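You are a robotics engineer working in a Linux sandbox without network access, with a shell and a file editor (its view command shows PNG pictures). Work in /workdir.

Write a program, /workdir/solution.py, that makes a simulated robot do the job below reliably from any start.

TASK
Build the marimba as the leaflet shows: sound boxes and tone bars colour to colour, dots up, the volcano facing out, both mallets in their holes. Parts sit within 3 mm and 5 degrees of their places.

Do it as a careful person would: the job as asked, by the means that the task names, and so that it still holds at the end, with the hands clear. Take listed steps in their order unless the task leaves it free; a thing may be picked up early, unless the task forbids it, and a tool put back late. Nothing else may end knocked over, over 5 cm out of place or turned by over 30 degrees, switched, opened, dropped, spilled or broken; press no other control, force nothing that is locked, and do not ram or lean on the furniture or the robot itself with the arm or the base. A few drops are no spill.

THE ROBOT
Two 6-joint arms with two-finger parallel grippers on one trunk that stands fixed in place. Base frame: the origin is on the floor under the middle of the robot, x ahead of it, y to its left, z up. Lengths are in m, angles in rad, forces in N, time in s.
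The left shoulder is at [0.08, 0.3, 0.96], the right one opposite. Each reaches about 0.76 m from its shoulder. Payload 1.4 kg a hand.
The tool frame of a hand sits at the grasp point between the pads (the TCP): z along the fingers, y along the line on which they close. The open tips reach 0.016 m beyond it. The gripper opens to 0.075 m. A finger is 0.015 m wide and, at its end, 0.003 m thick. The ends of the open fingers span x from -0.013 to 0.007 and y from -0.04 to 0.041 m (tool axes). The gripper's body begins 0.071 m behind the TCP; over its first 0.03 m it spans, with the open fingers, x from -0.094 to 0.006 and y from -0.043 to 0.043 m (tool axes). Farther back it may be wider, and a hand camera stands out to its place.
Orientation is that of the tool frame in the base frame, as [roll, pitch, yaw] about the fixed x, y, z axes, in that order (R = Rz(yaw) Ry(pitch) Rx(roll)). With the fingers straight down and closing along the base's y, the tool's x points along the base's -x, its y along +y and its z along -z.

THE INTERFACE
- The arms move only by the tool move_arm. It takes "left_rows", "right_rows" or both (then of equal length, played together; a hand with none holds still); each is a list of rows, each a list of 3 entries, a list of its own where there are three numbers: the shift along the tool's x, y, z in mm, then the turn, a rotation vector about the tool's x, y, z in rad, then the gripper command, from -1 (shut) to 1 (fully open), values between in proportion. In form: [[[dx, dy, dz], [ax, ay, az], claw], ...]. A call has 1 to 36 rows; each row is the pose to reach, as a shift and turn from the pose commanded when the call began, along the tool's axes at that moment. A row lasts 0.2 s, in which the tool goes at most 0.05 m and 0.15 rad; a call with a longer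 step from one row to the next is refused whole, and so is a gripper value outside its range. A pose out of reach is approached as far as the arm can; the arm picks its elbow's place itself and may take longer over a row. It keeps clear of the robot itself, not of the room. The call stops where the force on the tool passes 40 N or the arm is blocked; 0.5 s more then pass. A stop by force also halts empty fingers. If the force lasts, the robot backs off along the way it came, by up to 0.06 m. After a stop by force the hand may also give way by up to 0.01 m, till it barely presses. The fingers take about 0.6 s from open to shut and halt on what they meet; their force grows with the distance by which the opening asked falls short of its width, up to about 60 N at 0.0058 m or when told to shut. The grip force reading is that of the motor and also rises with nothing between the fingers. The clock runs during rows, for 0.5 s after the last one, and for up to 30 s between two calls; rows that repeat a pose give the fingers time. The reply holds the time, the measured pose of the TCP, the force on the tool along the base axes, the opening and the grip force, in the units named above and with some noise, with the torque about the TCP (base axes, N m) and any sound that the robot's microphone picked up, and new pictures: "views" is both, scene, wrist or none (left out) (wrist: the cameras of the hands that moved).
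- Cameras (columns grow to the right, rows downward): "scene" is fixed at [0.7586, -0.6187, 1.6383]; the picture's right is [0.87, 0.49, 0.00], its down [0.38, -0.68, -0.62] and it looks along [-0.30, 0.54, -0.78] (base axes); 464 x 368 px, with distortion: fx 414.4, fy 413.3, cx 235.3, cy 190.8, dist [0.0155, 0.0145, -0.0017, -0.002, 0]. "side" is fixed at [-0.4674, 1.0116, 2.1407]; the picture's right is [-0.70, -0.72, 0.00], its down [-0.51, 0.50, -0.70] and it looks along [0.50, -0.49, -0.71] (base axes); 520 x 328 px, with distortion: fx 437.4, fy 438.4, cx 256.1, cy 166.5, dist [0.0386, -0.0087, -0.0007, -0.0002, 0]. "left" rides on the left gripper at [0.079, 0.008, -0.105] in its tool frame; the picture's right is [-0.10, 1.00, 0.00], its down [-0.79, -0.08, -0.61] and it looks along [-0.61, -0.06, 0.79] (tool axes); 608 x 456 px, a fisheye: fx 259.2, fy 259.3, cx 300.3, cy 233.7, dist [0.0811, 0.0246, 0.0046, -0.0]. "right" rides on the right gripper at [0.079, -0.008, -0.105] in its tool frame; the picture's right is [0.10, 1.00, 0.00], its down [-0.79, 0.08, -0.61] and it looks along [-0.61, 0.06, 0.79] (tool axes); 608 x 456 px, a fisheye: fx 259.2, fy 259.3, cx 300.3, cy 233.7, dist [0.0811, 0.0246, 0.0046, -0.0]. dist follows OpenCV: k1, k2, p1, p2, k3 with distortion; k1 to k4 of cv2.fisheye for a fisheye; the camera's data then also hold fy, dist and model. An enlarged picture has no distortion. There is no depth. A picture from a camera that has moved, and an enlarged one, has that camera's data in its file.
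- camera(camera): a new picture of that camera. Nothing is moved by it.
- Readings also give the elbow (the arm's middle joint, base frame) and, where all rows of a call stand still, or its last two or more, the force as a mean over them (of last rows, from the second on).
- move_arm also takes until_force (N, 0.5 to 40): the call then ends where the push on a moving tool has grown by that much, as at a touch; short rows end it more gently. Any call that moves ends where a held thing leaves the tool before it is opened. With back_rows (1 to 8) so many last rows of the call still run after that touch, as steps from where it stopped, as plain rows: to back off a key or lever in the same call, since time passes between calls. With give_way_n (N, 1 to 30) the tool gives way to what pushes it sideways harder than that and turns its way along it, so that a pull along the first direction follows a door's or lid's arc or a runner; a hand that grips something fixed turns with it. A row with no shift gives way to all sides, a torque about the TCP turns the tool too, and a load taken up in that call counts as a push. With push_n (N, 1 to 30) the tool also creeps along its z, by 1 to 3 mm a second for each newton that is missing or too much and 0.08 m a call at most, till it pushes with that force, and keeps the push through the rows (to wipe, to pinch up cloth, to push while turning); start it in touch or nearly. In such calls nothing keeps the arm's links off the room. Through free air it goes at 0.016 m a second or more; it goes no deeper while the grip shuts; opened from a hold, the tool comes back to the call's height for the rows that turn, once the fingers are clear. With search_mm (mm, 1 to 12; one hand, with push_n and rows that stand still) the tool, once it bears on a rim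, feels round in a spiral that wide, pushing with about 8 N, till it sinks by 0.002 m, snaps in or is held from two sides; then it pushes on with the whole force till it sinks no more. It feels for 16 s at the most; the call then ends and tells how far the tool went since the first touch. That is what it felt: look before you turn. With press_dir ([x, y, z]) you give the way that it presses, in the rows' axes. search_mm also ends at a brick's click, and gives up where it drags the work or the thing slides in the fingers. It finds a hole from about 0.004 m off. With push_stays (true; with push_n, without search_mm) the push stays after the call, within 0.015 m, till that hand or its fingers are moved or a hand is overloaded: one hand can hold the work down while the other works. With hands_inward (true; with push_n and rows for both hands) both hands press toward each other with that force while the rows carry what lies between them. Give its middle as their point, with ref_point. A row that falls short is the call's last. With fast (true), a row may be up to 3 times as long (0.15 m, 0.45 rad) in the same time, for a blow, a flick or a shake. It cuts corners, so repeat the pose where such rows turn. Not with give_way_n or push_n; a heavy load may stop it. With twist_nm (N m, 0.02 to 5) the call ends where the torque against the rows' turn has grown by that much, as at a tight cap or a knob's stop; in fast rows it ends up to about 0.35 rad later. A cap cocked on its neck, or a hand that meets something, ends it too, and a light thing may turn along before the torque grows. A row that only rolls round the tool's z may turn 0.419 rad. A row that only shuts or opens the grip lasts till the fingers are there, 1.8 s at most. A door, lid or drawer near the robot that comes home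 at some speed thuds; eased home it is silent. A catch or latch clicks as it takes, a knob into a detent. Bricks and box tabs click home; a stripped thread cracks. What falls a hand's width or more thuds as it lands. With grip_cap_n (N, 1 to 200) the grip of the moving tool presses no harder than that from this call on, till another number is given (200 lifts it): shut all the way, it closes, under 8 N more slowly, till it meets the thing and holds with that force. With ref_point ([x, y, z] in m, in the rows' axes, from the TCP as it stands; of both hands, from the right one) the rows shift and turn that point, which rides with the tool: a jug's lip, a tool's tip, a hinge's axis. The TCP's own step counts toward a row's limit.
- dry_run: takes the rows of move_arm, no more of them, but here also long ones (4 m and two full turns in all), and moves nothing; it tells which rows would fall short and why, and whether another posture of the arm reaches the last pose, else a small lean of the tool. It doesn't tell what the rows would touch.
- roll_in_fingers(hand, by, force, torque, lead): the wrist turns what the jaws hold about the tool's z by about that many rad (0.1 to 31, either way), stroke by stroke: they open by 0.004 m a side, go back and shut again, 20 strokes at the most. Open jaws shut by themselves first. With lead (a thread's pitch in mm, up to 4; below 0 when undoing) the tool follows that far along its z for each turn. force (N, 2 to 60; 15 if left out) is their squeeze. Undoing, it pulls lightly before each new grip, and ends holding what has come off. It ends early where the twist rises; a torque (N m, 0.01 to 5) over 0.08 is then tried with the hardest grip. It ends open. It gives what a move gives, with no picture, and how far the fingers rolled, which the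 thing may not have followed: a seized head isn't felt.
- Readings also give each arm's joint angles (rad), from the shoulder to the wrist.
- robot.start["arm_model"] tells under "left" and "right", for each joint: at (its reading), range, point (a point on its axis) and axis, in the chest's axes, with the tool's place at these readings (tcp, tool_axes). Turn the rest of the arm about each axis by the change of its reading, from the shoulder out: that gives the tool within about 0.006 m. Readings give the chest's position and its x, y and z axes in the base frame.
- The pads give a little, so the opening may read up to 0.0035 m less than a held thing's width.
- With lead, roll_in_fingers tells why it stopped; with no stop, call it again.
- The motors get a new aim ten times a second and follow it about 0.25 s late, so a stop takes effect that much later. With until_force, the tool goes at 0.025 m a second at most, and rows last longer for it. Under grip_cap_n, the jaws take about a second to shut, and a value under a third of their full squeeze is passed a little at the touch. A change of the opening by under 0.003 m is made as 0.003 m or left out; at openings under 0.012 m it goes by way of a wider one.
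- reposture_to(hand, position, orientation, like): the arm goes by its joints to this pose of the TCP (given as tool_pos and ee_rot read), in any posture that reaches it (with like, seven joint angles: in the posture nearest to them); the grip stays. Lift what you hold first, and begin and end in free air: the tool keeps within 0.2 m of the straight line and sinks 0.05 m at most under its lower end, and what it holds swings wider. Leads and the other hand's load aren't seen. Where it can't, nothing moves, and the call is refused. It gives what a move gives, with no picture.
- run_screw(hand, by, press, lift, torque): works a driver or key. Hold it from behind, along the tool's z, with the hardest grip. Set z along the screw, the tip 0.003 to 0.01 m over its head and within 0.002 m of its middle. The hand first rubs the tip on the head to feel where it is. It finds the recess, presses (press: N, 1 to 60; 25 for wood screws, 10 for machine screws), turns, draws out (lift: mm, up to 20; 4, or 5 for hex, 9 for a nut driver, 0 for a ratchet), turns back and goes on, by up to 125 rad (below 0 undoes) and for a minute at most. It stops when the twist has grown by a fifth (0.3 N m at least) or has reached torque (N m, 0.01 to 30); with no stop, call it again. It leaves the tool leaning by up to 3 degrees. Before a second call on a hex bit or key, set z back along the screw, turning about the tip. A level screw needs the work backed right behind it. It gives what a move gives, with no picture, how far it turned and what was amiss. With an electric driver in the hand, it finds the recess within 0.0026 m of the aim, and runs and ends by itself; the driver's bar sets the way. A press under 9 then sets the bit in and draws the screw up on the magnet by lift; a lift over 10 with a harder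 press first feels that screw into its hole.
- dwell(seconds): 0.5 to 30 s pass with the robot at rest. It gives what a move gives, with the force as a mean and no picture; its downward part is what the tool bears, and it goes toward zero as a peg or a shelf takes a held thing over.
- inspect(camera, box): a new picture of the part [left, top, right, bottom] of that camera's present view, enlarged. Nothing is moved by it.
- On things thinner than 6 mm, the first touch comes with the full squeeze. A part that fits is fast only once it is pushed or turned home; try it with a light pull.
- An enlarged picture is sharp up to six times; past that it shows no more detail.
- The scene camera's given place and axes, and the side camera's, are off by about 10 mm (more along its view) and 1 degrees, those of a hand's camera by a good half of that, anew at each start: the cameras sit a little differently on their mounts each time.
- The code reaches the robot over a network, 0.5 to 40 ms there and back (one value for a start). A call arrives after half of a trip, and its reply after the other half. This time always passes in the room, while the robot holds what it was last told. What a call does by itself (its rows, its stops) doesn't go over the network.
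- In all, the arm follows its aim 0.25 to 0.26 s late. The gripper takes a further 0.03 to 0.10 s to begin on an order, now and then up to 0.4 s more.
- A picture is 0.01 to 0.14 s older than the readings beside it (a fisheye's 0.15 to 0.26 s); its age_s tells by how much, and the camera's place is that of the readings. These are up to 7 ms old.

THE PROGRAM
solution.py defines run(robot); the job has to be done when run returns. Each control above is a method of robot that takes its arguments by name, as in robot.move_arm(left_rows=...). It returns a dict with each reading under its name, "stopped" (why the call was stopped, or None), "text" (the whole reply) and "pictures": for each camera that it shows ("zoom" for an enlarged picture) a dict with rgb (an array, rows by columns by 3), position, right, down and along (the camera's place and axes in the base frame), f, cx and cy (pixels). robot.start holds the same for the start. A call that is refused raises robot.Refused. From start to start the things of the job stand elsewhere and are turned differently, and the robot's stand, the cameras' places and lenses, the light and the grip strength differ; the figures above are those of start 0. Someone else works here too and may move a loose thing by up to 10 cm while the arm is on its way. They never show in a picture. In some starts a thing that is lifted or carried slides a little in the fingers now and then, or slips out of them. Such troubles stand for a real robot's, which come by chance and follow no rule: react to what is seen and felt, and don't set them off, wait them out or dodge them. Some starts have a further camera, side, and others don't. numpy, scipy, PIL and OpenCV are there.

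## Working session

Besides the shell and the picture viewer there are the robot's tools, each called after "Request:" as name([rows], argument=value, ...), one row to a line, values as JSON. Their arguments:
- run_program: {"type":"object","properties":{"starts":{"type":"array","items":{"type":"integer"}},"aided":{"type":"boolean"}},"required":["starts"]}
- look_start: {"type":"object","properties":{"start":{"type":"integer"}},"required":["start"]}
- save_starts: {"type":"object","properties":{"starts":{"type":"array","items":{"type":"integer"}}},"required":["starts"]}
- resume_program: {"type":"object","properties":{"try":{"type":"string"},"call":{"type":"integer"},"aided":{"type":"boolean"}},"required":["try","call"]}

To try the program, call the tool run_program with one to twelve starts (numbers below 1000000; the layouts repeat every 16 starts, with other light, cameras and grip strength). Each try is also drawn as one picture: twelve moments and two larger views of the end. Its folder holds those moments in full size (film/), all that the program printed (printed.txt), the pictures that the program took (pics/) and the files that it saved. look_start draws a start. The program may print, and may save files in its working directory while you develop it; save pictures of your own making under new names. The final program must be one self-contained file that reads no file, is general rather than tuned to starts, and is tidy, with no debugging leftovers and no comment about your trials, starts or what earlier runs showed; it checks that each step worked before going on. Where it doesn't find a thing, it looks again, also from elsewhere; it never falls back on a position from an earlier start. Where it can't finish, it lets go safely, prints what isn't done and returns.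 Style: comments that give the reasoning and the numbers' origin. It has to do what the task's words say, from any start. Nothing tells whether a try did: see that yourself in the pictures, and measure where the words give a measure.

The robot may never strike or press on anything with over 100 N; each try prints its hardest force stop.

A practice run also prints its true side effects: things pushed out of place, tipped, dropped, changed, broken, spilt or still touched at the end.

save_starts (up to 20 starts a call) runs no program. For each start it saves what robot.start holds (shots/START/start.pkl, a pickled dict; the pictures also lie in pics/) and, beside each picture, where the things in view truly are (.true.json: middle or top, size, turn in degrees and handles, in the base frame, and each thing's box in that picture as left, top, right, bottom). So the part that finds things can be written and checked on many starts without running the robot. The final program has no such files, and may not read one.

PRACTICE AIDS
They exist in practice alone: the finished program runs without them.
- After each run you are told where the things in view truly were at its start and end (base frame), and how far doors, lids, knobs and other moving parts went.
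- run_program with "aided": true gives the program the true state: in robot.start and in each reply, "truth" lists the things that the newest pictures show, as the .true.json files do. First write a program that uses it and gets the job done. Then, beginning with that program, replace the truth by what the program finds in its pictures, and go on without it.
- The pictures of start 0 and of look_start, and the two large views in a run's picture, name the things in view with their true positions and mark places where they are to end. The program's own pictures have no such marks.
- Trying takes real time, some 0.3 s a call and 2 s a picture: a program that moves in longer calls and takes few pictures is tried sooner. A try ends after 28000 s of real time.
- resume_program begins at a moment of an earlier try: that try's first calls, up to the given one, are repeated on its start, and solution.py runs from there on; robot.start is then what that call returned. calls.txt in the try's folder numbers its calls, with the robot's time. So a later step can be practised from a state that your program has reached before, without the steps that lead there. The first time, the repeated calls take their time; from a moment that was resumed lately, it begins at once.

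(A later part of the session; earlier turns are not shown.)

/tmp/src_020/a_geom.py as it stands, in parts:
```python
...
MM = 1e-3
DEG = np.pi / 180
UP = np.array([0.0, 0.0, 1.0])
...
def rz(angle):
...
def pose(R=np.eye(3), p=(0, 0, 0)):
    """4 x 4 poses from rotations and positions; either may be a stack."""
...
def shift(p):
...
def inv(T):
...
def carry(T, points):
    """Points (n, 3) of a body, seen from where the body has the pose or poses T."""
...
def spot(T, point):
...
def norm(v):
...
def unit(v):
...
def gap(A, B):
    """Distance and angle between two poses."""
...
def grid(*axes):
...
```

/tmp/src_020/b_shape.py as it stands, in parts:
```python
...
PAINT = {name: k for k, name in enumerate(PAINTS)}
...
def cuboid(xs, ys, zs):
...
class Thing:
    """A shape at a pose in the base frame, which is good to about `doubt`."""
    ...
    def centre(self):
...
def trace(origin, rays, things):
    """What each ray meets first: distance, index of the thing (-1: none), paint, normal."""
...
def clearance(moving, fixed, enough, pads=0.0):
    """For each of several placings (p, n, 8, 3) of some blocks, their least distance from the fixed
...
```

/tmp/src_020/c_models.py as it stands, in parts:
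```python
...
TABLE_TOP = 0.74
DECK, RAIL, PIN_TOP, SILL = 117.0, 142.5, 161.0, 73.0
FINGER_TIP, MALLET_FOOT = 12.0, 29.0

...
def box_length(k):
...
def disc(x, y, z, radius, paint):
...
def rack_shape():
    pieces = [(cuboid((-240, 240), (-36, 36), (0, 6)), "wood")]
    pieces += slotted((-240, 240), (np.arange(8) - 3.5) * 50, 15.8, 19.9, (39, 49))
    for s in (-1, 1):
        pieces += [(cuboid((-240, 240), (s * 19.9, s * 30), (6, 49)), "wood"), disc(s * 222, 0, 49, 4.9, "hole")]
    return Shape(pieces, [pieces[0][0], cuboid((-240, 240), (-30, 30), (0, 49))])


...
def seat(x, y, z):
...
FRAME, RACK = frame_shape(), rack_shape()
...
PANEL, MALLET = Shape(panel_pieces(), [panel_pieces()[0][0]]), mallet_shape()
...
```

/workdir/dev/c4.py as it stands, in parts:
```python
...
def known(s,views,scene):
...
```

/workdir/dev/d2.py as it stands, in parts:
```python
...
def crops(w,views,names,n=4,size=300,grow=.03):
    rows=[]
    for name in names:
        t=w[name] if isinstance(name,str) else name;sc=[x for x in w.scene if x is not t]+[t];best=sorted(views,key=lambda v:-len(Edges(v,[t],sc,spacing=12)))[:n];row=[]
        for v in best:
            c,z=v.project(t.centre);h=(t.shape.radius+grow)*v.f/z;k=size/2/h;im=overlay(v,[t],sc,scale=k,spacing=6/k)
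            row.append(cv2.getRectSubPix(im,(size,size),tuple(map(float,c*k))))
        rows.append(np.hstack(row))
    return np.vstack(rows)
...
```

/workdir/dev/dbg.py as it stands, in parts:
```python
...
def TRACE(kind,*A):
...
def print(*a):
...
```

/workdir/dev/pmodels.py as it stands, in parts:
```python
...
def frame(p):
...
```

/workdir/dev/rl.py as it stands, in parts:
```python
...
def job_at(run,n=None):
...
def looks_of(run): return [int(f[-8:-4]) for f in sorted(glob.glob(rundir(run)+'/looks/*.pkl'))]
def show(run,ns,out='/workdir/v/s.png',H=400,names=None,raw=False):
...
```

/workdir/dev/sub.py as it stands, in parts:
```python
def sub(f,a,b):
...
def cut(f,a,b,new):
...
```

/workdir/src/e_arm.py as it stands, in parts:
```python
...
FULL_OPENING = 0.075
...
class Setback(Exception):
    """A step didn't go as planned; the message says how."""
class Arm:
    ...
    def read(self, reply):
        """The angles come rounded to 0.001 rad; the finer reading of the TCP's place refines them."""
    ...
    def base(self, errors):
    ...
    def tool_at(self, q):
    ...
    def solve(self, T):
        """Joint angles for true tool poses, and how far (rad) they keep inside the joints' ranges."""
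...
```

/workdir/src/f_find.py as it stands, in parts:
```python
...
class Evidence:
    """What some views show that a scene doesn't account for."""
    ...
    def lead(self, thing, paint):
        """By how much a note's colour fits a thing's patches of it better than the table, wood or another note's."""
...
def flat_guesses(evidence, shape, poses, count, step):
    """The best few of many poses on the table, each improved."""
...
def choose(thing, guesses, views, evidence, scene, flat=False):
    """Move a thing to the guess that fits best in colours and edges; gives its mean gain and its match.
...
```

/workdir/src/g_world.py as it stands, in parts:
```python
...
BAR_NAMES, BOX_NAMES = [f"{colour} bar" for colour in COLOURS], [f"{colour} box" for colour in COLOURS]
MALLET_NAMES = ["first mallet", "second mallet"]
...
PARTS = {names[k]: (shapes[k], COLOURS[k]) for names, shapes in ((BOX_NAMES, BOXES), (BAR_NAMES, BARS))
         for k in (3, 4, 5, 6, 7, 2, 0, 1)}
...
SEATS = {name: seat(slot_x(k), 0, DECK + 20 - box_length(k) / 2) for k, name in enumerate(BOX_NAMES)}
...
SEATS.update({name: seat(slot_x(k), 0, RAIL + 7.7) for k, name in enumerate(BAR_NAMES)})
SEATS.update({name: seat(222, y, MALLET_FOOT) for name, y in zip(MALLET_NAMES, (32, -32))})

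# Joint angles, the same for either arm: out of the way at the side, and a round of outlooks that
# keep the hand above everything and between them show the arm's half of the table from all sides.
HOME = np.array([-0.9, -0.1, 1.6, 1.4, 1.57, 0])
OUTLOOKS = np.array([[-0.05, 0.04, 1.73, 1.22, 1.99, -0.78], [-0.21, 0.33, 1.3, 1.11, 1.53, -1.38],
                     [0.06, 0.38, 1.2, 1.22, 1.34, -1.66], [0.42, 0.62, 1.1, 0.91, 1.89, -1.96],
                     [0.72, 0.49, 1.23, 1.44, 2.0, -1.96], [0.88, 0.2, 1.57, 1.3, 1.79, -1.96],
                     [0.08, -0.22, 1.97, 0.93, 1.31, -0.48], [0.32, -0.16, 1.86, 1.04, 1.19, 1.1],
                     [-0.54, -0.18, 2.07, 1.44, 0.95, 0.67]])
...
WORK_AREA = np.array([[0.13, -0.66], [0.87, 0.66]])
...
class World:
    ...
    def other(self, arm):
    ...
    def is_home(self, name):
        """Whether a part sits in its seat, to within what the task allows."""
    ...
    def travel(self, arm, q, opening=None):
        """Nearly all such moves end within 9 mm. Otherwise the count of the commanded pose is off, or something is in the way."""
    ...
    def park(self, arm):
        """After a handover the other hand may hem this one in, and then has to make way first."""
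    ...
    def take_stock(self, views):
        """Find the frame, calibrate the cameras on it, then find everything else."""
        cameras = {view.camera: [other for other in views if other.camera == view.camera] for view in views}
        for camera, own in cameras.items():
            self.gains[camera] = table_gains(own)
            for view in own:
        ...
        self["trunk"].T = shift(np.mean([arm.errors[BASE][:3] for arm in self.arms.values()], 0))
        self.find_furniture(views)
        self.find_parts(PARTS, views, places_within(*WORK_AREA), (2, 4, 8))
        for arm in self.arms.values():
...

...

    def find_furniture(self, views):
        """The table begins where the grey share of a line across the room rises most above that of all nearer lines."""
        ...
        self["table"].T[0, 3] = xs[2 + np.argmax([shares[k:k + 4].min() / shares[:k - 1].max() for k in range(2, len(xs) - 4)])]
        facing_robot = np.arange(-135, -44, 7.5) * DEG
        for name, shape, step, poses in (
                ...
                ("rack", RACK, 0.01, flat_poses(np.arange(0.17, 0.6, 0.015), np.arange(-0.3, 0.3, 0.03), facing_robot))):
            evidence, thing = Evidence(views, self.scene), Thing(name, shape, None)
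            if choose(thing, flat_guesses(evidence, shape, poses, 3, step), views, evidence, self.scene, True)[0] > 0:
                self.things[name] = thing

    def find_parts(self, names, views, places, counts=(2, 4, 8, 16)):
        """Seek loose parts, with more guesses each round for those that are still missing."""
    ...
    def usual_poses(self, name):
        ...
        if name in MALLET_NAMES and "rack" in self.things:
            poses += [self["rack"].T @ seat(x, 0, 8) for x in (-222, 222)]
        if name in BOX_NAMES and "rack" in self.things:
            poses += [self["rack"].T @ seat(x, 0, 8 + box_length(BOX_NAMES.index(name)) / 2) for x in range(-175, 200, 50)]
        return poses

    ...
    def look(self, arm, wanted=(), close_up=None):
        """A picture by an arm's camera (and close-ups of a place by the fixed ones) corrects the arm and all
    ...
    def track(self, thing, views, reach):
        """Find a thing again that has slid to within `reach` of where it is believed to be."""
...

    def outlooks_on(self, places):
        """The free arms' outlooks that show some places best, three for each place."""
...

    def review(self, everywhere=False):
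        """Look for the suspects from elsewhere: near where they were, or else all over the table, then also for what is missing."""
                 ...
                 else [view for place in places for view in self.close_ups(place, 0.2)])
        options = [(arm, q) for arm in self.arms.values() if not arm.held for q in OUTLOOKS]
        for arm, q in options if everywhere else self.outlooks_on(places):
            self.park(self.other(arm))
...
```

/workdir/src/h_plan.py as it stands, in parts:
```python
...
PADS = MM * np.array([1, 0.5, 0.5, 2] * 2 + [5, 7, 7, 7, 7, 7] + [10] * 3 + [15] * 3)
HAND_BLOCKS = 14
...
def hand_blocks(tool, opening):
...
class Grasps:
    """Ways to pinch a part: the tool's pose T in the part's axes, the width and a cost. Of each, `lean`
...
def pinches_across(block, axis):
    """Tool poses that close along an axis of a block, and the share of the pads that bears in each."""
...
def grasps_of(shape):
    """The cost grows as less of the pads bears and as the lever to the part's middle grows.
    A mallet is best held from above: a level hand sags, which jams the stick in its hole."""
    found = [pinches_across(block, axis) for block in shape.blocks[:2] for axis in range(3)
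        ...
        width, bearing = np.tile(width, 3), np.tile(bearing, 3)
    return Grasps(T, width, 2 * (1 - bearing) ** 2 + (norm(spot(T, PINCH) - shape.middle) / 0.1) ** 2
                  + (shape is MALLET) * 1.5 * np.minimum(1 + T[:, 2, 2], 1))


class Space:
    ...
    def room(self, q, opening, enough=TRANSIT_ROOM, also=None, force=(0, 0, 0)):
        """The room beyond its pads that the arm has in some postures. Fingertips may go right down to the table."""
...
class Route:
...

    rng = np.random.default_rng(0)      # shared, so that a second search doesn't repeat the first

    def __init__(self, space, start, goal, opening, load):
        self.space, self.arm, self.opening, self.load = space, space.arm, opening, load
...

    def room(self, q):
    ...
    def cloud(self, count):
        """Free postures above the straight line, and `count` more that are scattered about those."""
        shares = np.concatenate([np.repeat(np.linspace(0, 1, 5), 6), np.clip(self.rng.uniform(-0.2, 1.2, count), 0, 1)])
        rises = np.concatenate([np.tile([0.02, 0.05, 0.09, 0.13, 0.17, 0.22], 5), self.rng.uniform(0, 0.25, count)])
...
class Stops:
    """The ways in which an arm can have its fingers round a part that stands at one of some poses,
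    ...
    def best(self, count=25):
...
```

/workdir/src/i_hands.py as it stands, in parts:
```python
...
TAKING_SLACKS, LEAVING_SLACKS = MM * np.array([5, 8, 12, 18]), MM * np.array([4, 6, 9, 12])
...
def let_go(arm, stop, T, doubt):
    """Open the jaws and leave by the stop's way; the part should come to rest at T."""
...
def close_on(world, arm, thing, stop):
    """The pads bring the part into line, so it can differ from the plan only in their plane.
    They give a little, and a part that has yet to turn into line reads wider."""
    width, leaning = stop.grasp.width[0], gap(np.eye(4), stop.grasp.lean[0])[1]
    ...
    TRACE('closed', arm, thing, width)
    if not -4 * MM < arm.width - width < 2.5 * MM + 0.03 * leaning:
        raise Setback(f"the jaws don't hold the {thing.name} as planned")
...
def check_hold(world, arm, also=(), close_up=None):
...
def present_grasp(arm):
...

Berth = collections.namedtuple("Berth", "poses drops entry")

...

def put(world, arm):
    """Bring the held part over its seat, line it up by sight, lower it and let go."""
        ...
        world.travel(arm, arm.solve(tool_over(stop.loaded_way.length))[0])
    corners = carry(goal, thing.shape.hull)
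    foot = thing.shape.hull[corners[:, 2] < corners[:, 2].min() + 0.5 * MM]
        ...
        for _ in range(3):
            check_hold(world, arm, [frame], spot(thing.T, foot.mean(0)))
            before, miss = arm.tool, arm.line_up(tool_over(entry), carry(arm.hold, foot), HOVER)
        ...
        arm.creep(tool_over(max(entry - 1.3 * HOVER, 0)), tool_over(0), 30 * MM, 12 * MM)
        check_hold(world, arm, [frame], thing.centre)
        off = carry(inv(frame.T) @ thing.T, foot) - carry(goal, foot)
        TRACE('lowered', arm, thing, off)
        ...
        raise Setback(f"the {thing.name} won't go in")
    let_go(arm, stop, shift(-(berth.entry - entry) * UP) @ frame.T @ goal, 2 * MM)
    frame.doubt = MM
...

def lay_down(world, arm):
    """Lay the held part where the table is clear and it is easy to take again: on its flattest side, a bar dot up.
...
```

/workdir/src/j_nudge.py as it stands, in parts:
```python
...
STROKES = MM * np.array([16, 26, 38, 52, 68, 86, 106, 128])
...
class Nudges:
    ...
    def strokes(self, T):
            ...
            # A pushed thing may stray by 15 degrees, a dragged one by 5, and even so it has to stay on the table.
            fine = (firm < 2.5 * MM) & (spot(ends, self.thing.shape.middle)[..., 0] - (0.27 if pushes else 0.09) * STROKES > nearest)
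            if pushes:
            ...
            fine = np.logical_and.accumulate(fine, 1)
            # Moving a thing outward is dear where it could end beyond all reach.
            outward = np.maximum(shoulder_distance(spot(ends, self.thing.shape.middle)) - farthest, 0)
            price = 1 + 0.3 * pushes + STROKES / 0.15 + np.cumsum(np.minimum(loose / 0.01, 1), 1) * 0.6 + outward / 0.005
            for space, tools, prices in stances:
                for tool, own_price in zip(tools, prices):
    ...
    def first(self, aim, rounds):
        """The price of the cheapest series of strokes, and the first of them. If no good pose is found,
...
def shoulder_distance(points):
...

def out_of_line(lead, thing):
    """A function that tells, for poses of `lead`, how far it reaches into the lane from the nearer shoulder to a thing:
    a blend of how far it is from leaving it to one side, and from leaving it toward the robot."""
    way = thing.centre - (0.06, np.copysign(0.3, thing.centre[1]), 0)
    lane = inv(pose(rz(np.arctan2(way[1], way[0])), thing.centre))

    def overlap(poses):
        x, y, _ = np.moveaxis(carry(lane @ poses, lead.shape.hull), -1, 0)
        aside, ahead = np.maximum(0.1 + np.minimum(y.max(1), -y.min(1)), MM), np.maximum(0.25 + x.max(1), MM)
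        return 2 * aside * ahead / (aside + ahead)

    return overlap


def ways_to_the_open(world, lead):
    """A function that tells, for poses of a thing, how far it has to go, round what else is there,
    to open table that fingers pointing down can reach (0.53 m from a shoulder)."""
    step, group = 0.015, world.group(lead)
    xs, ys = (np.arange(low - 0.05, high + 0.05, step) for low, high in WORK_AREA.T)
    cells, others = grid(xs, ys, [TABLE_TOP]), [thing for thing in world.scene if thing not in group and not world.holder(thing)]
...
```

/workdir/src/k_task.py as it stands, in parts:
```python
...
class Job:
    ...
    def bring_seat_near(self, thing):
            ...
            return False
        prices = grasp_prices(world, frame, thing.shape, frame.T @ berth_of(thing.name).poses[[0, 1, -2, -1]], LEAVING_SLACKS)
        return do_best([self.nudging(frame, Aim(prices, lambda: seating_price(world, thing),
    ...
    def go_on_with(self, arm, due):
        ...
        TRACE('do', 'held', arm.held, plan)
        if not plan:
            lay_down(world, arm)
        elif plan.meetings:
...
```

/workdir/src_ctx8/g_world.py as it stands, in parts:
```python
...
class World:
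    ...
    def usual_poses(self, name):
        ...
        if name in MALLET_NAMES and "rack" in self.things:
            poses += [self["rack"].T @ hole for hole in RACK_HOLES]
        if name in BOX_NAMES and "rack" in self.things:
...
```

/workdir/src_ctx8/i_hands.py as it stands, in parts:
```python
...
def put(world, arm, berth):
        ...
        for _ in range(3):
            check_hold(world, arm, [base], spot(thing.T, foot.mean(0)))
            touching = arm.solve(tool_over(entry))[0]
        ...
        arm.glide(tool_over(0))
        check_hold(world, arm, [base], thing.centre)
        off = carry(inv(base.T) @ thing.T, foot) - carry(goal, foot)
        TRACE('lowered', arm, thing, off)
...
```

```bash
cd /workdir; cat dev/kinsim.py; cat dev/sub.py
```

```text
"offline run of the job's logic with a perfect robot and no pictures"
from d2 import *
import traceback,re
V=os.environ.get('V');L=lib.__dict__;OUT=[];T0=time.time();ROWS=[0]
def tr(kind,*A):
    if kind=='do':
        what,t,p=A;n=t.name.replace(' box','B').replace(' bar','b').replace(' mallet','M')
        if what=='take': OUT.append(f'| {n} {p.start.arm.name[0].upper()}{p.cost:.1f}')
        elif what=='held': OUT.append('lay' if not p else 'H' if p.meetings else f'p{p.cost:.1f}')
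        elif what=='rake':
            if not OUT[-1].startswith(('| '+n,'| ASIDE')): OUT.append(f'| RAKE {n} {p.arm.name[0].upper()}{p.cost:.1f}')
        elif what=='back': OUT.append('| BACK')
        elif what=='aside': OUT.append(f'| ASIDE {n}')
        else: OUT.append(f'| {"drag" if p.press else "push"}{"*" if p.arm.held else ""} {n} {p.arm.name[0].upper()}({p.move[0]*1000:.0f},{p.move[1]*1000:.0f})')
    elif kind=='options': OUT.append(str(A[0]).replace('np.float64','').replace('(','').replace(')','').replace(' ',''))
    elif kind=='search' and V=='2' and (A[1]>4 or not np.isfinite(A[3])): OUT.append(f'<{A[0]} {A[1]} {A[3]} {A[4]}>{A[5]}>')
L['TRACE']=tr
def follow(s,path,opening=None,rest=1,force=0):
    s.__dict__.setdefault('trail',[]).extend(path);ROWS[0]+=len(path)+3.5;s.lash=np.zeros(6);m=path[-1]
    for _ in range(3): m=path[-1]-s.give(m,s.lash,s.errors)
    s.motors=m
    if opening is not None and not s.held: s.width=s.opening=float(opening)
    s.carry_along()
def grip(s,o): s.opening=s.width=o if o else s.want-1.5*MM
def haul(s,move,press): s.follow([s.solve(shift(move)@s.tool)[0]]);return move
Arm.start_afresh=lambda s:0;Arm.send=lambda s,aims,o:grip(s,o);Arm.follow=follow;Arm.grip=grip;Arm.haul=haul;Arm.settle=lambda s,goal,*a,**k:(s.follow([s.solve(goal)[0]]) if len(a)<3 else 0,0)[1]
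_close=close_on
def close(w,arm,t,stop): arm.want=stop.grasp.width[0];_close(w,arm,t,stop)
L['close_on']=close
RNG=[None];NOISE=float(os.environ.get('NOISE',0))
_nudge=nudge
def noisy(w,t,plan):
    T0=t.T;_nudge(w,t,plan);g=w.group(t);rng=RNG[0];others=[o for o in w.scene if o not in g and not w.holder(o) and o.shape is not TABLE]
    loose=[o for o in others if o.name in PARTS and o.centre[2]<.77];firm=solid([o for o in others if o not in loose]);went=(t.centre-spot(T0,t.shape.middle))
    if NOISE:
        T1=t.T;own=blocks_at(solid(g),inv(T1));c1=clearance(blocks_at(own,T1[None]),firm,MM)[0];L_=norm(plan.move)*plan.follows
        for k in range(30):
            T=blend(T0,T1,rng.uniform(.35,1.2) if plan.press else rng.uniform(.75,1.05));c=spot(T,t.shape.middle)
            T=pose(rz(rng.normal()*.2*L_/t.shape.radius),c+np.append(rng.normal(0,(.05 if plan.press else .12)*L_,2),0))@shift(-c)@T
            if clearance(blocks_at(own,T[None]),firm,MM)[0]>min(c1,0)-MM: w.slide(t,T);break
    for o in loose:
        d=unit((o.centre-t.centre)*[1,1,0]) if t.name in PARTS else unit(went*[1,1,0]);n=0
        while distance(o,t,MM)<-1.5*MM and n<80 and abs(o.centre[2]-t.centre[2])<(.008 if t.shape in BOXES and o.shape in BOXES else 1): o.T=shift(2*MM*d)@o.T;n+=1
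    if t.centre[0]<w['table'].T[0,3]-.005: OUT.append('FELL')
L['nudge']=noisy
def look(s,arm,wanted=(),close_up=None): s.suspects.clear();return []
World.look=look;World.track=lambda *a:0;World.picture=lambda *a:0;World.close_ups=lambda *a:[]
def simulate(s):
    global T0
    RNG[0]=np.random.default_rng(int(NOISE));N=[0];HIST=[];OUT.clear();ROWS[0]=0;T0=time.time();w,_=restore(s,False);job=Job(w.robot);job.world=w
    for a in w.arms.values(): a.follow([HOME],.075)
    bad=0
    for k in range(110):
        if V and OUT[N[0]:]: print(f'{time.time()-T0:.0f}s',*OUT[N[0]:],flush=True);N[0]=len(OUT)
        HIST.append({n:t.T for n,t in w.things.items()});pickle.dump(HIST,open(f'/tmp/hist{s}.pkl','wb'))
        try:
            w.attempt=None
            if not job.step(): break
        except Setback as e:
            OUT.append(f'!!{e}');bad+=1
            if w.attempt: w.failures.append(w.attempt)
            if bad>4: break
        except Exception: traceback.print_exc();break
    print(f'L{s} seated {len(w.seated)} {time.time()-T0:.0f}s sim {ROWS[0]*.2:.0f}s',re.sub(r'\| \w+ [LR][0-3]\.. (H )?p[01]\.. ?','.',' '.join(OUT)),flush=True);pickle.dump({n:t.T for n,t in w.things.items()},open(f'/tmp/end{s}.pkl','wb'));return job
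if __name__=='__main__':
    for s in map(int,sys.argv[1:]): simulate(s)
def sub(f,a,b):
    f=f if '/' in f else __import__('glob').glob(f'/workdir/src/{f}_*.py')[0]
    s=open(f).read();assert s.count(a)==1,(f,a[:60],s.count(a));open(f,'w').write(s.replace(a,b))
def cut(f,a,b,new):
    "replace from the start of a up to the start of b (or the end)"
    f=f if '/' in f else __import__('glob').glob(f'/workdir/src/{f}_*.py')[0]
    s=open(f).read();assert s.count(a)==1,(f,a[:60],s.count(a));i=s.index(a);j=s.index(b,i+1) if b else len(s);open(f,'w').write(s[:i]+new+s[j:])
```

```bash
cd /workdir; cp -r src src_022; PYTHONPATH=dev python - <<'E'
from sub import *
# --- table edge, and furniture sought again
cut('g','    def find_furniture(self, views):','        facing_robot = np.arange(-135','''    def find_edge(self, views):
        """The table begins where the grey share of a line across the room rises most above that of all nearer lines.
        It may begin at the very trunk, so two lines of floor, which passes for grey at a tenth of its points, are put first."""
        evidence, xs = Evidence(views, self.scene), np.arange(0.14, 0.45, 0.005)
        points = grid(xs, np.arange(-0.55, 0.55, 0.01), [TABLE_TOP])
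        votes = [evidence.read(chart, points.T, PAINT["table"], rivals=[PAINT["unknown"]])[:2] for chart in evidence.charts]
        line, gain = (np.concatenate(column) for column in zip(*votes))
        line = line * len(xs) // len(points)
        shares = 0.25 + np.r_[0.1, 0.1, np.bincount(line, gain >= 0, len(xs)) / np.maximum(np.bincount(line, None, len(xs)), 1)]
        TRACE('edge', np.round(100 * shares[2:46] - 25).astype(int).tolist())
        self["table"].T[0, 3] = xs[np.argmax([shares[k:k + 4].min() / shares[:k - 1].max() for k in range(2, len(xs) - 2)])]

    def find_furniture(self, views):
        """Seek the leaflet and the rack, unless they are known. The table reaches at least to the middle of the rack."""
''')
sub('g','''            evidence, thing = Evidence(views, self.scene), Thing(name, shape, None)
            if choose(thing, flat_guesses(evidence, shape, poses, 3, step), views, evidence, self.scene, True)[0] > 0:
                self.things[name] = thing
''','''            if name not in self.things:
                evidence, thing = Evidence(views, self.scene), Thing(name, shape, None)
                if choose(thing, flat_guesses(evidence, shape, poses, 3, step), views, evidence, self.scene, True)[0] > 0:
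                    self.things[name] = thing
                    self["table"].T[0, 3] = min(self["table"].T[0, 3], thing.centre[0])
''')
sub('g','''        self.find_furniture(views)
        self.find_parts(PARTS''','''        self.find_edge(views)
        self.find_furniture(views)
        self.find_parts(PARTS''')
sub('g','''        for name in names:
            if name not in PARTS:
                self.track(self[name], views, 0.11)
''','''        for name in names:
            if name not in PARTS:
                self.track(self[name], views, 0.11)
        if everywhere:
            self.find_furniture(views)
''')
# --- mallet grasps
cut('h','''    A mallet is best held from above''','''    return Grasps(T, width, 2 * (1''','''    Pads touch a mallet only along its axis. It is best held from above: a level hand sags, which jams the stick in its hole."""
    found = ([pinches_across(MM * cuboid((-radius, radius), (-4, 4), zs), 0) for radius, zs in ((4, (0, 172)), (12.5, (177, 191)))]
             if shape is MALLET else [pinches_across(block, axis) for block in shape.blocks[:2] for axis in range(3)
                                      if np.ptp(block[:, axis]) < 0.065 and (axis < 2 or len(shape.blocks) == 1)])
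    T, width, bearing = (np.concatenate(column) for column in zip(*found))
    fits = clearance(hand_blocks(T, width + MM), shape.blocks, MM, np.where(PADS > 2 * MM, PADS, 0)[:HAND_BLOCKS]) > 0
    T, width, bearing = T[fits], width[fits], bearing[fits]
    if shape is MALLET:
        T = (pose(rz(np.arange(0, 180, 30) * DEG))[:, None] @ T).reshape(-1, 4, 4)
        width, bearing = np.tile(width, 6), np.tile(bearing, 6)
''')
sub('i','''    They give a little, and a part that has yet to turn into line reads wider."""''','''    They give a little, and a part that has yet to turn into line reads wider. A round one that reads
    narrower is pinched off its middle, and would be squeezed out."""''')
sub('i','''    if not -4 * MM < arm.width - width < 2.5''','''    if not (-2.7 if thing.shape is MALLET else -4) * MM < arm.width - width < 2.5''')
# --- berths in the frame or the rack
cut('i','Berth = collections.namedtuple','''    corners = carry(goal, thing.shape.hull)''','''# Where a part may be let go, in the axes of the base that takes it: so little above its place that it only
# slides home. `entry` is how far above that place it enters what guides it.
Berth = collections.namedtuple("Berth", "base poses drops entry")
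ALL_ROUND = np.arange(0, 360, 20)


def berth_at(base, places, entry, drops, turns):
    number, drop, turn = grid(np.arange(len(places)), MM * np.array(drops), DEG * np.array(turns)).T
    return Berth(base, shift(np.outer(drop, UP)) @ np.array(places)[number.astype(int)] @ pose(rz(turn)), drop, entry * MM)


def berth_of(world, name):
    way_in = ((box_length(BOX_NAMES.index(name)) - 20, (3, 8, 15, 24, 34), (0, 180)) if name in BOX_NAMES else
              (PIN_TOP - RAIL, (2, 6, 10), (0, 180)) if name in BAR_NAMES else
              (DECK - MALLET_FOOT, (4, 16, 30), ALL_ROUND) if name in MALLET_NAMES else (DECK - SILL, (3, 12, 24), [0]))
    return berth_at(world["frame"], [SEATS[name]], *way_in)


def stops_to_put(world, arm, thing, grasps, other=None, berth=None):
    space, berth = world.space(arm, [thing], other), berth or berth_of(world, thing.name)
    return Stops(space, thing.shape, berth.base.T @ berth.poses, grasps, LEAVING_SLACKS, berth.drops / 0.02)


def put(world, arm, berth):
    """Bring the held part over its place, line it up by sight, lower it and let go."""
    thing, base, world.attempt = arm.held, berth.base, (arm.held, inv(arm.hold))
    world.park(world.other(arm))

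    def plan():
        stop = stops_to_put(world, arm, thing, present_grasp(arm), berth=berth).best()
        if not stop:
            raise Setback(f"the {thing.name} can't be put in as it lies in the hand")
        chosen = np.abs(base.T @ berth.poses - stop.pose).sum((1, 2)).argmin()
        return stop, berth.poses[chosen], berth.entry - berth.drops[chosen]

    def tool_over(height):
        return shift(height * UP) @ base.T @ goal @ inv(arm.hold)

    stop, goal, entry = plan()
    world.travel(arm, arm.solve(tool_over(stop.loaded_way.length))[0])
    check_hold(world, arm, [base])
    stop, goal, entry = plan()
    if gap(arm.tool, tool_over(stop.loaded_way.length))[0] > 20 * MM:
        world.travel(arm, arm.solve(tool_over(stop.loaded_way.length))[0])
''')
sub('i','check_hold(world, arm, [frame], spot(thing.T, foot.mean(0)))','check_hold(world, arm, [base], spot(thing.T, foot.mean(0)))')
sub('i','''        check_hold(world, arm, [frame], thing.centre)
        off = carry(inv(frame.T) @ thing.T''','''        check_hold(world, arm, [base], thing.centre)
        off = carry(inv(base.T) @ thing.T''')
cut('i','    let_go(arm, stop, shift(-(berth.entry - entry) * UP) @ frame.T','def lay_down(','''    let_go(arm, stop, shift(-(berth.entry - entry) * UP) @ base.T @ goal, 2 * MM)
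    base.doubt = MM
    world.look(arm, [thing, base], thing.centre)


def put_home(world, arm):
    name = arm.held.name
    put(world, arm, berth_of(world, name))
    TRACE('put', world[name], world["frame"].T @ SEATS[name])
    if not world.is_home(name):
        raise Setback(f"the {name} hasn't gone home")
    world.seated.add(name)


def put_aside(world, arm):
    """On the table a mallet may roll out of reach, so it goes into a free hole of the rack if it can."""
    thing, rack = arm.held, world.things.get("rack")
    holes = [hole for hole in RACK_HOLES if rack and thing.shape is MALLET
             and all(norm(other.centre - spot(rack.T @ hole, MALLET.middle)) > 0.04 for other in world.scene if other is not thing)]
    berth = holes and berth_at(rack, holes, RACK_TOP - RACK_FLOOR, (3, 12), ALL_ROUND)
    if berth and stops_to_put(world, arm, thing, present_grasp(arm), HOME, berth).best():
        TRACE('do', 'back', thing, None)
        put(world, arm, berth)
    else:
        lay_down(world, arm)


''')
sub('g','''SEATS.update({name: seat(222, y, MALLET_FOOT) for name, y in zip(MALLET_NAMES, (32, -32))})
''','''SEATS.update({name: seat(222, y, MALLET_FOOT) for name, y in zip(MALLET_NAMES, (32, -32))})
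RACK_HOLES = [seat(x, 0, RACK_FLOOR) for x in (-222, 222)]
''')
sub('g','[self["rack"].T @ seat(x, 0, 8) for x in (-222, 222)]','[self["rack"].T @ hole for hole in RACK_HOLES]')
sub('g','seat(x, 0, 8 + box_length(','seat(x, 0, RACK_FLOOR + box_length(')
sub('c','FINGER_TIP, MALLET_FOOT = 12.0, 29.0','FINGER_TIP, MALLET_FOOT, RACK_FLOOR, RACK_TOP = 12.0, 29.0, 8.0, 49.0')
sub('c','15.8, 19.9, (39, 49))','15.8, 19.9, (39, RACK_TOP))')
sub('c','(6, 49)), "wood"), disc(s * 222, 0, 49, 4.9, "hole")]','(6, RACK_TOP)), "wood"), disc(s * 222, 0, RACK_TOP, 4.9, "hole")]')
sub('c','(-30, 30), (0, 49))])','(-30, 30), (0, RACK_TOP))])')
sub('k','berth_of(thing.name).poses','berth_of(world, thing.name).poses')
sub('k','''        if not plan:
            lay_down(world, arm)''','''        if not plan:
            put_aside(world, arm)''')
sub('k','            put(world, arm)','            put_home(world, arm)')
# --- frame pushes
sub('j','''            # Moving a thing outward is dear where it could end beyond all reach.
            outward = np.maximum(shoulder_distance(spot(ends, self.thing.shape.middle)) - farthest, 0)
            price = 1 + 0.3 * pushes + STROKES / 0.15 + np.cumsum(np.minimum(loose / 0.01, 1), 1) * 0.6 + outward / 0.005
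''','''            # Moving a thing outward is dear where it could end beyond all reach; the frame would hide what is behind it, too.
            outward = (middles[..., 0] - self.thing.centre[0] - 0.04 if self.thing.shape is FRAME
                       else shoulder_distance(middles) - farthest)
            price = (1 + 0.3 * pushes + STROKES / 0.15 + np.cumsum(np.minimum(loose / 0.01, 1), 1) * 0.6
                     + np.maximum(outward, 0) / 0.005)
''')
sub('j','''            fine = (firm < 2.5 * MM) & (spot(ends, self.thing.shape.middle)[..., 0] - (0.27''','''            middles = spot(ends, self.thing.shape.middle)
            fine = (firm < 2.5 * MM) & (middles[..., 0] - (0.27''')
cut('j','def out_of_line(lead, thing):','def ways_to_the_open','''def out_of_line(lead, thing):
    """A function that tells, for poses of `lead`, how far it is in the way of a thing. To one before it, it only has to
    keep a hand's room. For one behind it, it has to leave the lane from the nearer shoulder: to one side, or toward the robot."""
    way = thing.centre - (0.06, np.copysign(0.3, thing.centre[1]), 0)
    lane = inv(pose(rz(np.arctan2(way[1], way[0])), thing.centre))

    def nearness(poses):
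        place = spot(inv(poses), thing.centre)
        return np.maximum(0.08 - norm(place - np.clip(place, lead.shape.low, lead.shape.high)), 0)

    def overlap(poses):
        x, y, _ = np.moveaxis(carry(lane @ poses, lead.shape.hull), -1, 0)
        aside, ahead = np.maximum(0.1 + np.minimum(y.max(1), -y.min(1)), MM), np.maximum(0.25 + x.max(1), MM)
        return 2 * aside * ahead / (aside + ahead)

    return nearness if spot(inv(lead.T), thing.centre)[1] * inv(lead.T)[1, 3] > 0 else overlap


''')
E
cat dev/lib.py | head -30; grep -n "self.low\|self.high" src/b_shape.py; sed -n 1,12p src/c_models.py
```

```text
import sys,glob,json,pickle,os,time
sys.path.insert(0,'/workdir/dev')
def load_src(*names):
    for f in sorted(glob.glob('/workdir/'+os.environ.get('SRCDIR','src')+'/*.py')):
        if not names or os.path.basename(f)[0] in names: exec(compile(open(f).read(),f,'exec'),globals())
load_src(*os.environ.get('SRC',''))
np.set_printoptions(precision=2,suppress=True,linewidth=170)
from mont import mont
from truth import truth
def load_pic(f):
    j=json.load(open(f[:-4]+'.json'));j['rgb']=cv2.imread(f)[:,:,::-1].copy();return j
def overlay(view,sought,scene,scale=1,crop=None,spacing=2,col=None):
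    im=cv2.resize(view.raw[:,:,::-1],None,fx=scale,fy=scale,interpolation=cv2.INTER_CUBIC)
    e=Edges(view,sought,scene,spacing=spacing,most=9000);a=e.agreement()
    for u,s,p in zip((e.pixels+.5)*scale-.5,a,e.plain):
        c=col or ((0,255,0) if s>.5 else (255,128,0) if p else (255,0,255))
        x,y=int(round(u[0])),int(round(u[1]));im[y:y+1+(scale>1.6),x:x+1+(scale>1.6)]=c
    if crop is not None:
        uv=view.project(np.vstack([carry(t.T,t.shape.hull) for t in crop]))[0]*scale
        lo=np.maximum(uv.min(0)-15,0).astype(int);hi=(uv.max(0)+15).astype(int);im=im[lo[1]:hi[1],lo[0]:hi[0]]
    return im
def unfish(p,f=230,W=760,H=620):
    K=np.array([[p['f'],0,p['cx']],[0,p['fy'],p['cy']],[0,0,1]]);N=np.array([[f,0,W/2],[0,f,H/2+20],[0,0,1.]])
    m=cv2.fisheye.initUndistortRectifyMap(K,np.array(p['dist'],float),np.eye(3),N,(W,H),cv2.CV_32FC1)
    o=dict(p);o.update(rgb=cv2.remap(p['rgb'],*m,cv2.INTER_CUBIC,borderMode=cv2.BORDER_REPLICATE),f=f,cx=N[0,2],cy=N[1,2]);return o
def survey(s):
    st,rec=pickle.load(open(f'/workdir/data/{s}.pkl','rb'))
    for r in rec: r['pic']['rgb']=cv2.imdecode(r['pic']['rgb'],1)
    return st,rec
59:        self.low, self.high = everything.min(0), everything.max(0)
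60:        self.middle, self.radius = (self.low + self.high) / 2, norm(self.high - self.low) / 2
# ======================================================================================
# The kit, the furniture and the robot's own links, in mm, as measured in pictures of them
# ======================================================================================

TABLE_TOP = 0.74
DECK, RAIL, PIN_TOP, SILL = 117.0, 142.5, 161.0, 73.0
FINGER_TIP, MALLET_FOOT, RACK_FLOOR, RACK_TOP = 12.0, 29.0, 8.0, 49.0


def slot_x(k):
    """Where note k (0: red) sits along the frame: red at the tall wall, pink at the mallets' block."""
    return (k - 3.5) * 46
```

```bash
cd /workdir; PYTHONPATH=dev python - <<'E'
from sub import *
cut('g','    def outlooks_on(self, places):','    def review(','''    def sight_of(self, arm, q, points):
        """How well an arm's camera sees some points from a posture: the nearer the better, and not at all if they are hidden."""
        lens, fixed = arm.tool_at(q) @ arm.lens, [thing for thing in self.scene if thing.name not in self.suspects]
        sight = points - lens[:3, 3]
        ahead = unit(sight) @ lens[:3, :3] @ unit((0, -0.3, 1)) > 0.8
        return (ahead & (trace(lens[:3, 3], unit(sight), fixed)[0] > norm(sight) - 0.02)) / norm(sight)

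    def outlooks_on(self, places):
        """The free arms' outlooks that show some places best, three for each place."""
        options, chosen = [(arm, q) for arm in self.arms.values() if not arm.held for q in OUTLOOKS], set()
        for place in places:
            points = place + grid(*[(-0.06, -0.02, 0.02, 0.06)] * 2, [0])
            chosen |= set(np.argsort([self.sight_of(arm, q, points).sum() for arm, q in options])[-3:])
        return [options[k] for k in sorted(chosen)]

    def all_outlooks(self):
        """The free arms' usual outlooks, and for each arm three more, drawn at random, that best show what those leave hidden."""
        (_, left), (far, right) = WORK_AREA
        points, options = grid(np.arange(self["table"].T[0, 3], far, 0.03), np.arange(left, right, 0.03), [TABLE_TOP + 0.012]), []
        need = np.exp(-sum(self.sight_of(arm, q, points) for arm in self.arms.values() for q in OUTLOOKS) / 2)
        points, need = points[need > 0.1], need[need > 0.1]
        for arm in (arm for arm in self.arms.values() if not arm.held):
            q = np.clip(np.repeat(OUTLOOKS, 80, 0) + CHANCE.normal(0, 0.45, (80 * len(OUTLOOKS), 6)), arm.lowest + 0.05, arm.highest - 0.05)
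            x, _, z = arm.tool_at(q)[:, :3, 3].T
            q = q[(x > 0.25) & (x < 0.7) & (z > 0.97) & (self.space(arm, other=HOME).room(q, FULL_OPENING, 0.03) > 0.025)]
            sights, chosen = np.array([self.sight_of(arm, each, points) for each in q]), []
            for _ in range(3 if len(q) else 0):
                chosen.append((sights @ need).argmax())
                need = need * np.exp(-sights[chosen[-1]] / 2)
            options += [(arm, each) for each in [*OUTLOOKS, *q[chosen]]]
        return options

''')
sub('g','''        options = [(arm, q) for arm in self.arms.values() if not arm.held for q in OUTLOOKS]
        for arm, q in options if everywhere else self.outlooks_on(places):''','''        for arm, q in self.all_outlooks() if everywhere else self.outlooks_on(places):''')
sub('h','''    rng = np.random.default_rng(0)      # shared, so that a second search doesn't repeat the first

''','')
s=open('/workdir/src/h_plan.py').read().replace('self.rng.','CHANCE.');open('/workdir/src/h_plan.py','w').write(s)
E
sed -n 1,40p src/a_geom.py
```

```text
import collections
import contextlib
import functools
import itertools

import cv2
import numpy as np
from scipy.ndimage import gaussian_filter, map_coordinates
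from scipy.sparse.csgraph import dijkstra
from scipy.spatial import ConvexHull
from scipy.spatial.transform import Rotation

# ======================================================================================
# Rigid motions
# ======================================================================================

MM = 1e-3
DEG = np.pi / 180
UP = np.array([0.0, 0.0, 1.0])


def turn_about(axis, angle):
    """Rotation matrices about the x, y or z axis (0, 1, 2); angle may be an array."""
    angle = np.asarray(angle, float)
    R = np.zeros(angle.shape + (3, 3))
    i, j = (axis + 1) % 3, (axis + 2) % 3
    R[..., axis, axis] = 1
    R[..., i, i] = R[..., j, j] = np.cos(angle)
    R[..., j, i] = np.sin(angle)
    R[..., i, j] = -np.sin(angle)
    return R


def rx(angle):
    return turn_about(0, angle)


def ry(angle):
    return turn_about(1, angle)
```

```bash
cd /workdir; PYTHONPATH=dev python - <<'E'
from sub import *
sub('a','''UP = np.array([0.0, 0.0, 1.0])
''','''UP = np.array([0.0, 0.0, 1.0])
CHANCE = np.random.default_rng(0)       # shared, so that a second search doesn't repeat the first
''')
E
cat dev/rl.py | head -50; cd dev; export OMP_NUM_THREADS=1; cat > q3.py <<'E'
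from rl import *
job=job_at('022_start78',1226);w=job.world
w.things.pop('pink bar',None)
t=time.time();o=w.all_outlooks();print(time.time()-t)
P=np.array([[.70,.17,.752],[.72,.2,.752],[.68,.1,.752],[.64,-.05,.752]])
for a,q in o: print(a.name,q.round(2),a.tool_at(q)[:3,3],w.sight_of(a,q,P))
E
python q3.py
```

```text
from d2 import *
exec(open('/workdir/dev/dbg.py').read().replace('Arm.send=send',''),lib.__dict__)
lib.TRACE=lambda *a:0
np.set_printoptions(precision=2,suppress=True,linewidth=170)
def rundir(run): return glob.glob(f'/workdir/runs/{run}*')[0]
class Fake:
    Refused=Exception
    def __init__(s,run): s.run=run;s.queue=[]
    def inspect(s,camera,box): return {'pictures':{'zoom':load_pic(s.queue.pop(0))}}
def job_at(run,n=None):
    f=sorted(glob.glob(rundir(run)+'/ck/*.pkl'));f=f[-1] if n is None else [x for x in f if int(x[-8:-4])<=n][-1]
    return lib.load_job(f,Fake(run))
def pic_files(run): return sorted(glob.glob(rundir(run)+'/pics/*zoom*.png'))
_keys={}
def look_at(run,n):
    "things and views of the look that ended at call n"
    T,V,G=pickle.load(open(rundir(run)+f'/looks/{n:04d}.pkl','rb'));SHP=lib.shape_names();things={k:Thing(k,SHP[k],t) for k,t in T.items()};views=[]
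    keys=_keys.setdefault(run,{})
    for cam,VT,f,c,R,O,key in V:
        if key not in keys:
            for f in sorted(pic_files(run),key=lambda f:abs(int(os.path.basename(f).split('_')[0])-n)):
                if f not in keys.values(): keys[cv2.imread(f)[::40,::40].sum()]=f
                if key in keys: break
        v=View(load_pic(keys[key]),cam,None,G[cam]);v.T=VT;v.riders=[Thing('robot',s,t) for s,t in zip(LINKS,R)];v.others=[Thing('robot',s,t) for s,t in zip(LINKS*2,O)];views.append(v)
    return things,views
def looks_of(run): return [int(f[-8:-4]) for f in sorted(glob.glob(rundir(run)+'/looks/*.pkl'))]
def show(run,ns,out='/workdir/v/s.png',H=400,names=None,raw=False):
    rows=[]
    for n in ns:
        n=min(looks_of(run),key=lambda k:abs(k-n));things,views=look_at(run,n);sc=list(things.values());so=[t for t in sc if t.name not in('table','trunk','leaflet') and (not names or t.name in names)];ims=[]
        for v in views:
            k=H/v.size[1];im=cv2.resize(v.raw[:,:,::-1],None,fx=k,fy=k,interpolation=cv2.INTER_AREA) if raw else overlay(v,so,sc,scale=k,spacing=4/k)
            ims.append(np.ascontiguousarray(im[:H]))
        cv2.putText(ims[0],str(n),(5,20),0,.7,(0,255,255),2);rows.append(np.hstack([np.pad(i,((0,H-len(i)),(0,0),(0,0))) for i in ims]))
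    W=max(1600,max(r.shape[1] for r in rows));lines=[[]]
    for r in rows:
        if sum(x.shape[1] for x in lines[-1])+r.shape[1]>W: lines.append([])
        lines[-1].append(r)
    lines=[np.hstack(l) for l in lines];W=max(l.shape[1] for l in lines)
    cv2.imwrite(out,np.vstack([np.pad(l,((0,0),(0,W-l.shape[1]),(0,0))) for l in lines]))
if __name__=='__main__':
    a=sys.argv[2:];show(sys.argv[1],[int(x) for x in a if x.isdigit()],raw='raw' in a,H=next((int(x[1:]) for x in a if x[0]=='H'),400))
1.421393871307373
left [-0.05  0.04  1.73  1.22  1.99 -0.78] [0.34 0.41 1.02] [0. 0. 0. 0.]
left [-0.21  0.33  1.3   1.11  1.53 -1.38] [0.48 0.43 1.03] [0.   1.78 0.   0.  ]
left [ 0.06  0.38  1.2   1.22  1.34 -1.66] [0.51 0.28 1.04] [0.   2.15 0.   0.  ]
left [ 0.42  0.62  1.1   0.91  1.89 -1.96] [0.59 0.16 1.02] [0. 0. 0. 0.]
left [ 0.72  0.49  1.23  1.44  2.   -1.96] [0.43 0.11 1.01] [0. 0. 0. 0.]
left [ 0.88  0.2   1.57  1.3   1.79 -1.96] [0.34 0.08 1.  ] [0. 0. 0. 0.]
left [ 0.08 -0.22  1.97  0.93  1.31 -0.48] [0.34 0.26 1.  ] [0. 0. 0. 0.]
left [ 0.32 -0.16  1.86  1.04  1.19  1.1 ] [0.31 0.12 1.04] [0. 0. 0. 0.]
left [-0.54 -0.18  2.07  1.44  0.95  0.67] [0.25 0.28 1.02] [0. 0. 0. 0.]
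left [-0.12 -0.24  1.75  1.41  1.87 -0.99] [0.27 0.41 1.07] [0.   1.41 0.   0.  ]
left [ 0.1   0.41  1.07  1.04  0.98 -1.81] [0.56 0.2  1.1 ] [0. 0. 0. 0.]
left [-0.43  0.46  1.17  1.45  1.6  -1.5 ] [0.4  0.51 1.01] [0.   1.59 0.   0.  ]
right [-0.05  0.04  1.73  1.22  1.99 -0.78] [ 0.31 -0.41  1.02] [0. 0. 0. 0.]
right [-0.21  0.33  1.3   1.11  1.53 -1.38] [ 0.46 -0.43  1.03] [0.   0.   1.31 1.58]
right [ 0.06  0.38  1.2   1.22  1.34 -1.66] [ 0.49 -0.28  1.04] [1.42 1.36 1.56 1.9 ]
right [ 0.42  0.62  1.1   0.91  1.89 -1.96] [ 0.57 -0.16  1.02] [0.   1.7  1.94 2.31]
right [ 0.72  0.49  1.23  1.44  2.   -1.96] [ 0.42 -0.11  1.01] [0. 0. 0. 0.]
right [ 0.88  0.2   1.57  1.3   1.79 -1.96] [ 0.32 -0.07  1.01] [0. 0. 0. 0.]
right [ 0.08 -0.22  1.97  0.93  1.31 -0.48] [ 0.32 -0.25  1.  ] [0. 0. 0. 0.]
right [ 0.32 -0.16  1.86  1.04  1.19  1.1 ] [ 0.29 -0.11  1.05] [0. 0. 0. 0.]
right [-0.54 -0.18  2.07  1.44  0.95  0.67] [ 0.23 -0.27  1.02] [0. 0. 0. 0.]
right [-0.59  0.78  0.87  0.56  1.46 -1.63] [ 0.56 -0.68  1.05] [0. 0. 0. 0.]
right [-0.47  0.18  1.24  1.39  1.61 -1.74] [ 0.35 -0.52  1.1 ] [0.   0.   0.   1.29]
right [-0.15  0.4   1.09  1.08  0.99 -1.98] [ 0.54 -0.32  1.1 ] [1.33 1.28 1.45 1.74]
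```

```bash
cd /workdir/dev; export OMP_NUM_THREADS=1; (/usr/bin/time -f %MKB python kinsim.py 14 4 > /tmp/k1.txt 2>&1 &) ; /usr/bin/time -f %MKB python kinsim.py 11 12 0 2>&1 | cut -c1-900; sleep 5; cut -c1-900 /tmp/k1.txt
```

```text
bash: line 380: /usr/bin/time: No such file or directory
bash: line 380: /usr/bin/time: No such file or directory
```

```bash
cd /workdir/dev; export OMP_NUM_THREADS=1; sed -i 's/^    for s in map(int,sys.argv\[1:\]): simulate(s)/    for s in map(int,sys.argv[1:]): simulate(s);print(__import__("resource").getrusage(0).ru_maxrss\/\/1024,"MB")/' kinsim.py; (python kinsim.py 14 4 11 12 0 > /tmp/k1.txt 2>&1 &) ; python - <<'E'
from rl import *
L=[n for n in looks_of('022_start78') if n>1228];print(L)
show('022_start78',[L[1],L[2],L[3],L[11],L[12]],raw=True,H=520)
E
```

```text
[1241, 1243, 1245, 1247, 1249, 1251, 1253, 1255, 1257, 1260, 1262, 1264, 1266, 1268, 1270, 1272, 1274, 1276]
```

View /workdir/v/s.png

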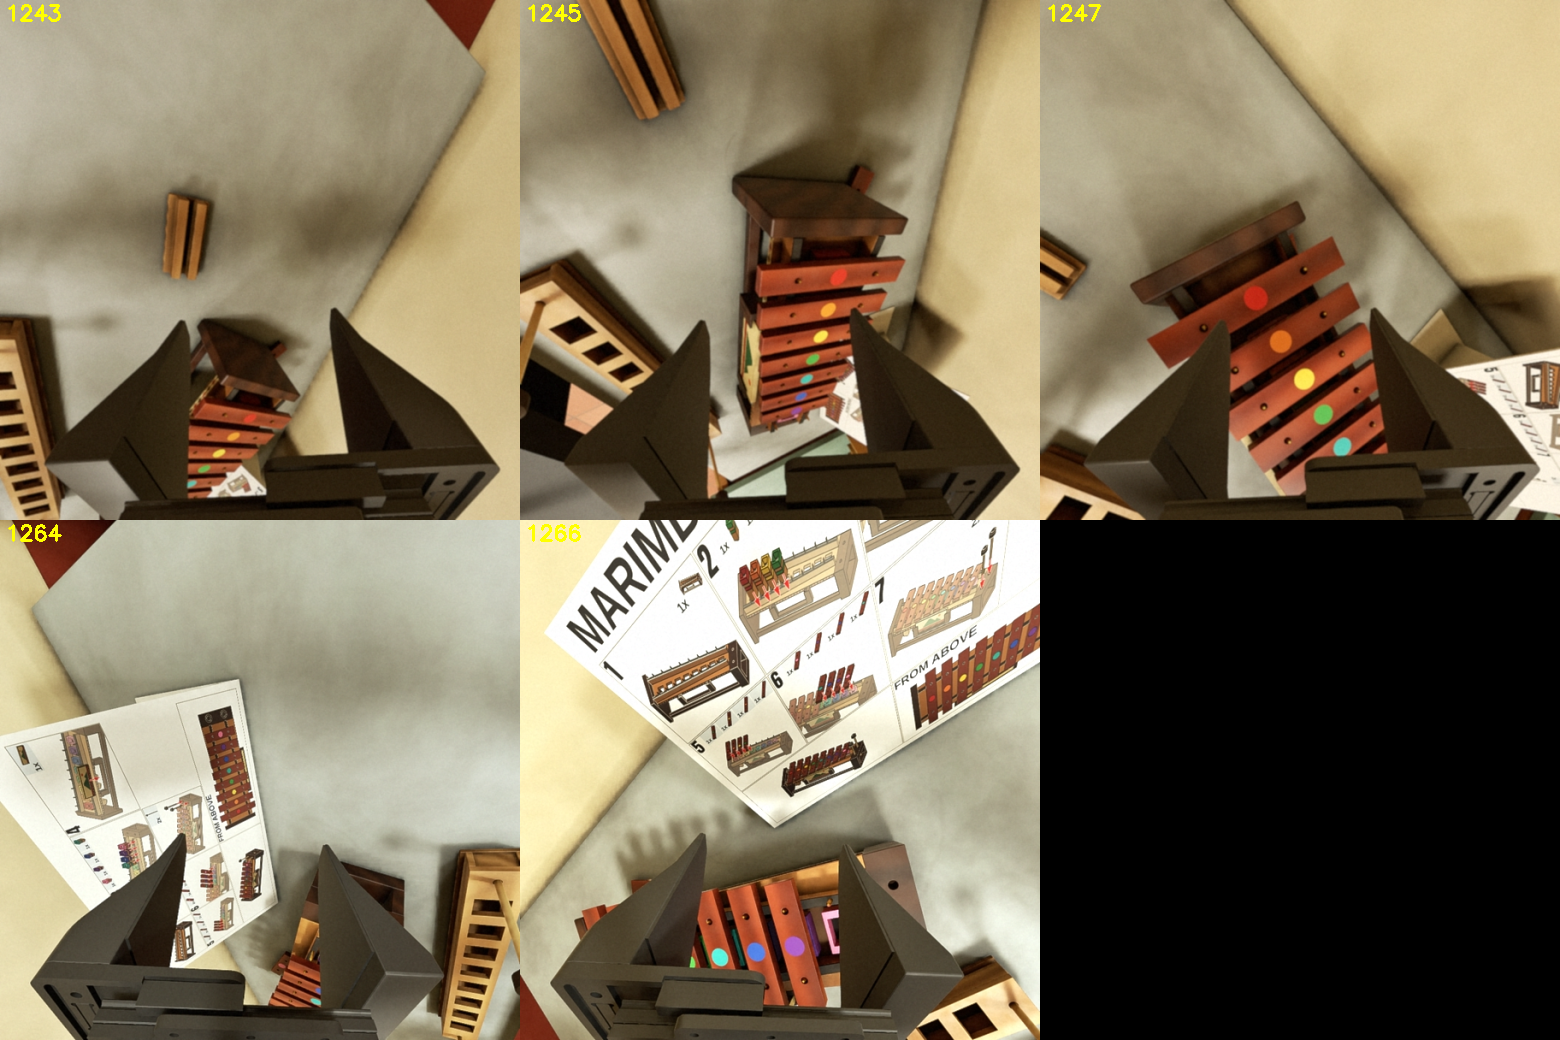

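```bash
cd /workdir; PYTHONPATH=dev python - <<'E'
from sub import *
sub('g','''            x, _, z = arm.tool_at(q)[:, :3, 3].T
            q = q[(x > 0.25) & (x < 0.7) & (z > 0.97) & (self''','''            x, y, z = arm.tool_at(q)[:, :3, 3].T
            q = q[(x > 0.25) & (x < 0.65) & (np.abs(y) < 0.55) & (z > 0.97)
                  & (self''')
E
sleep 200; cut -c1-900 /tmp/k1.txt
```

```text
(no output)
```

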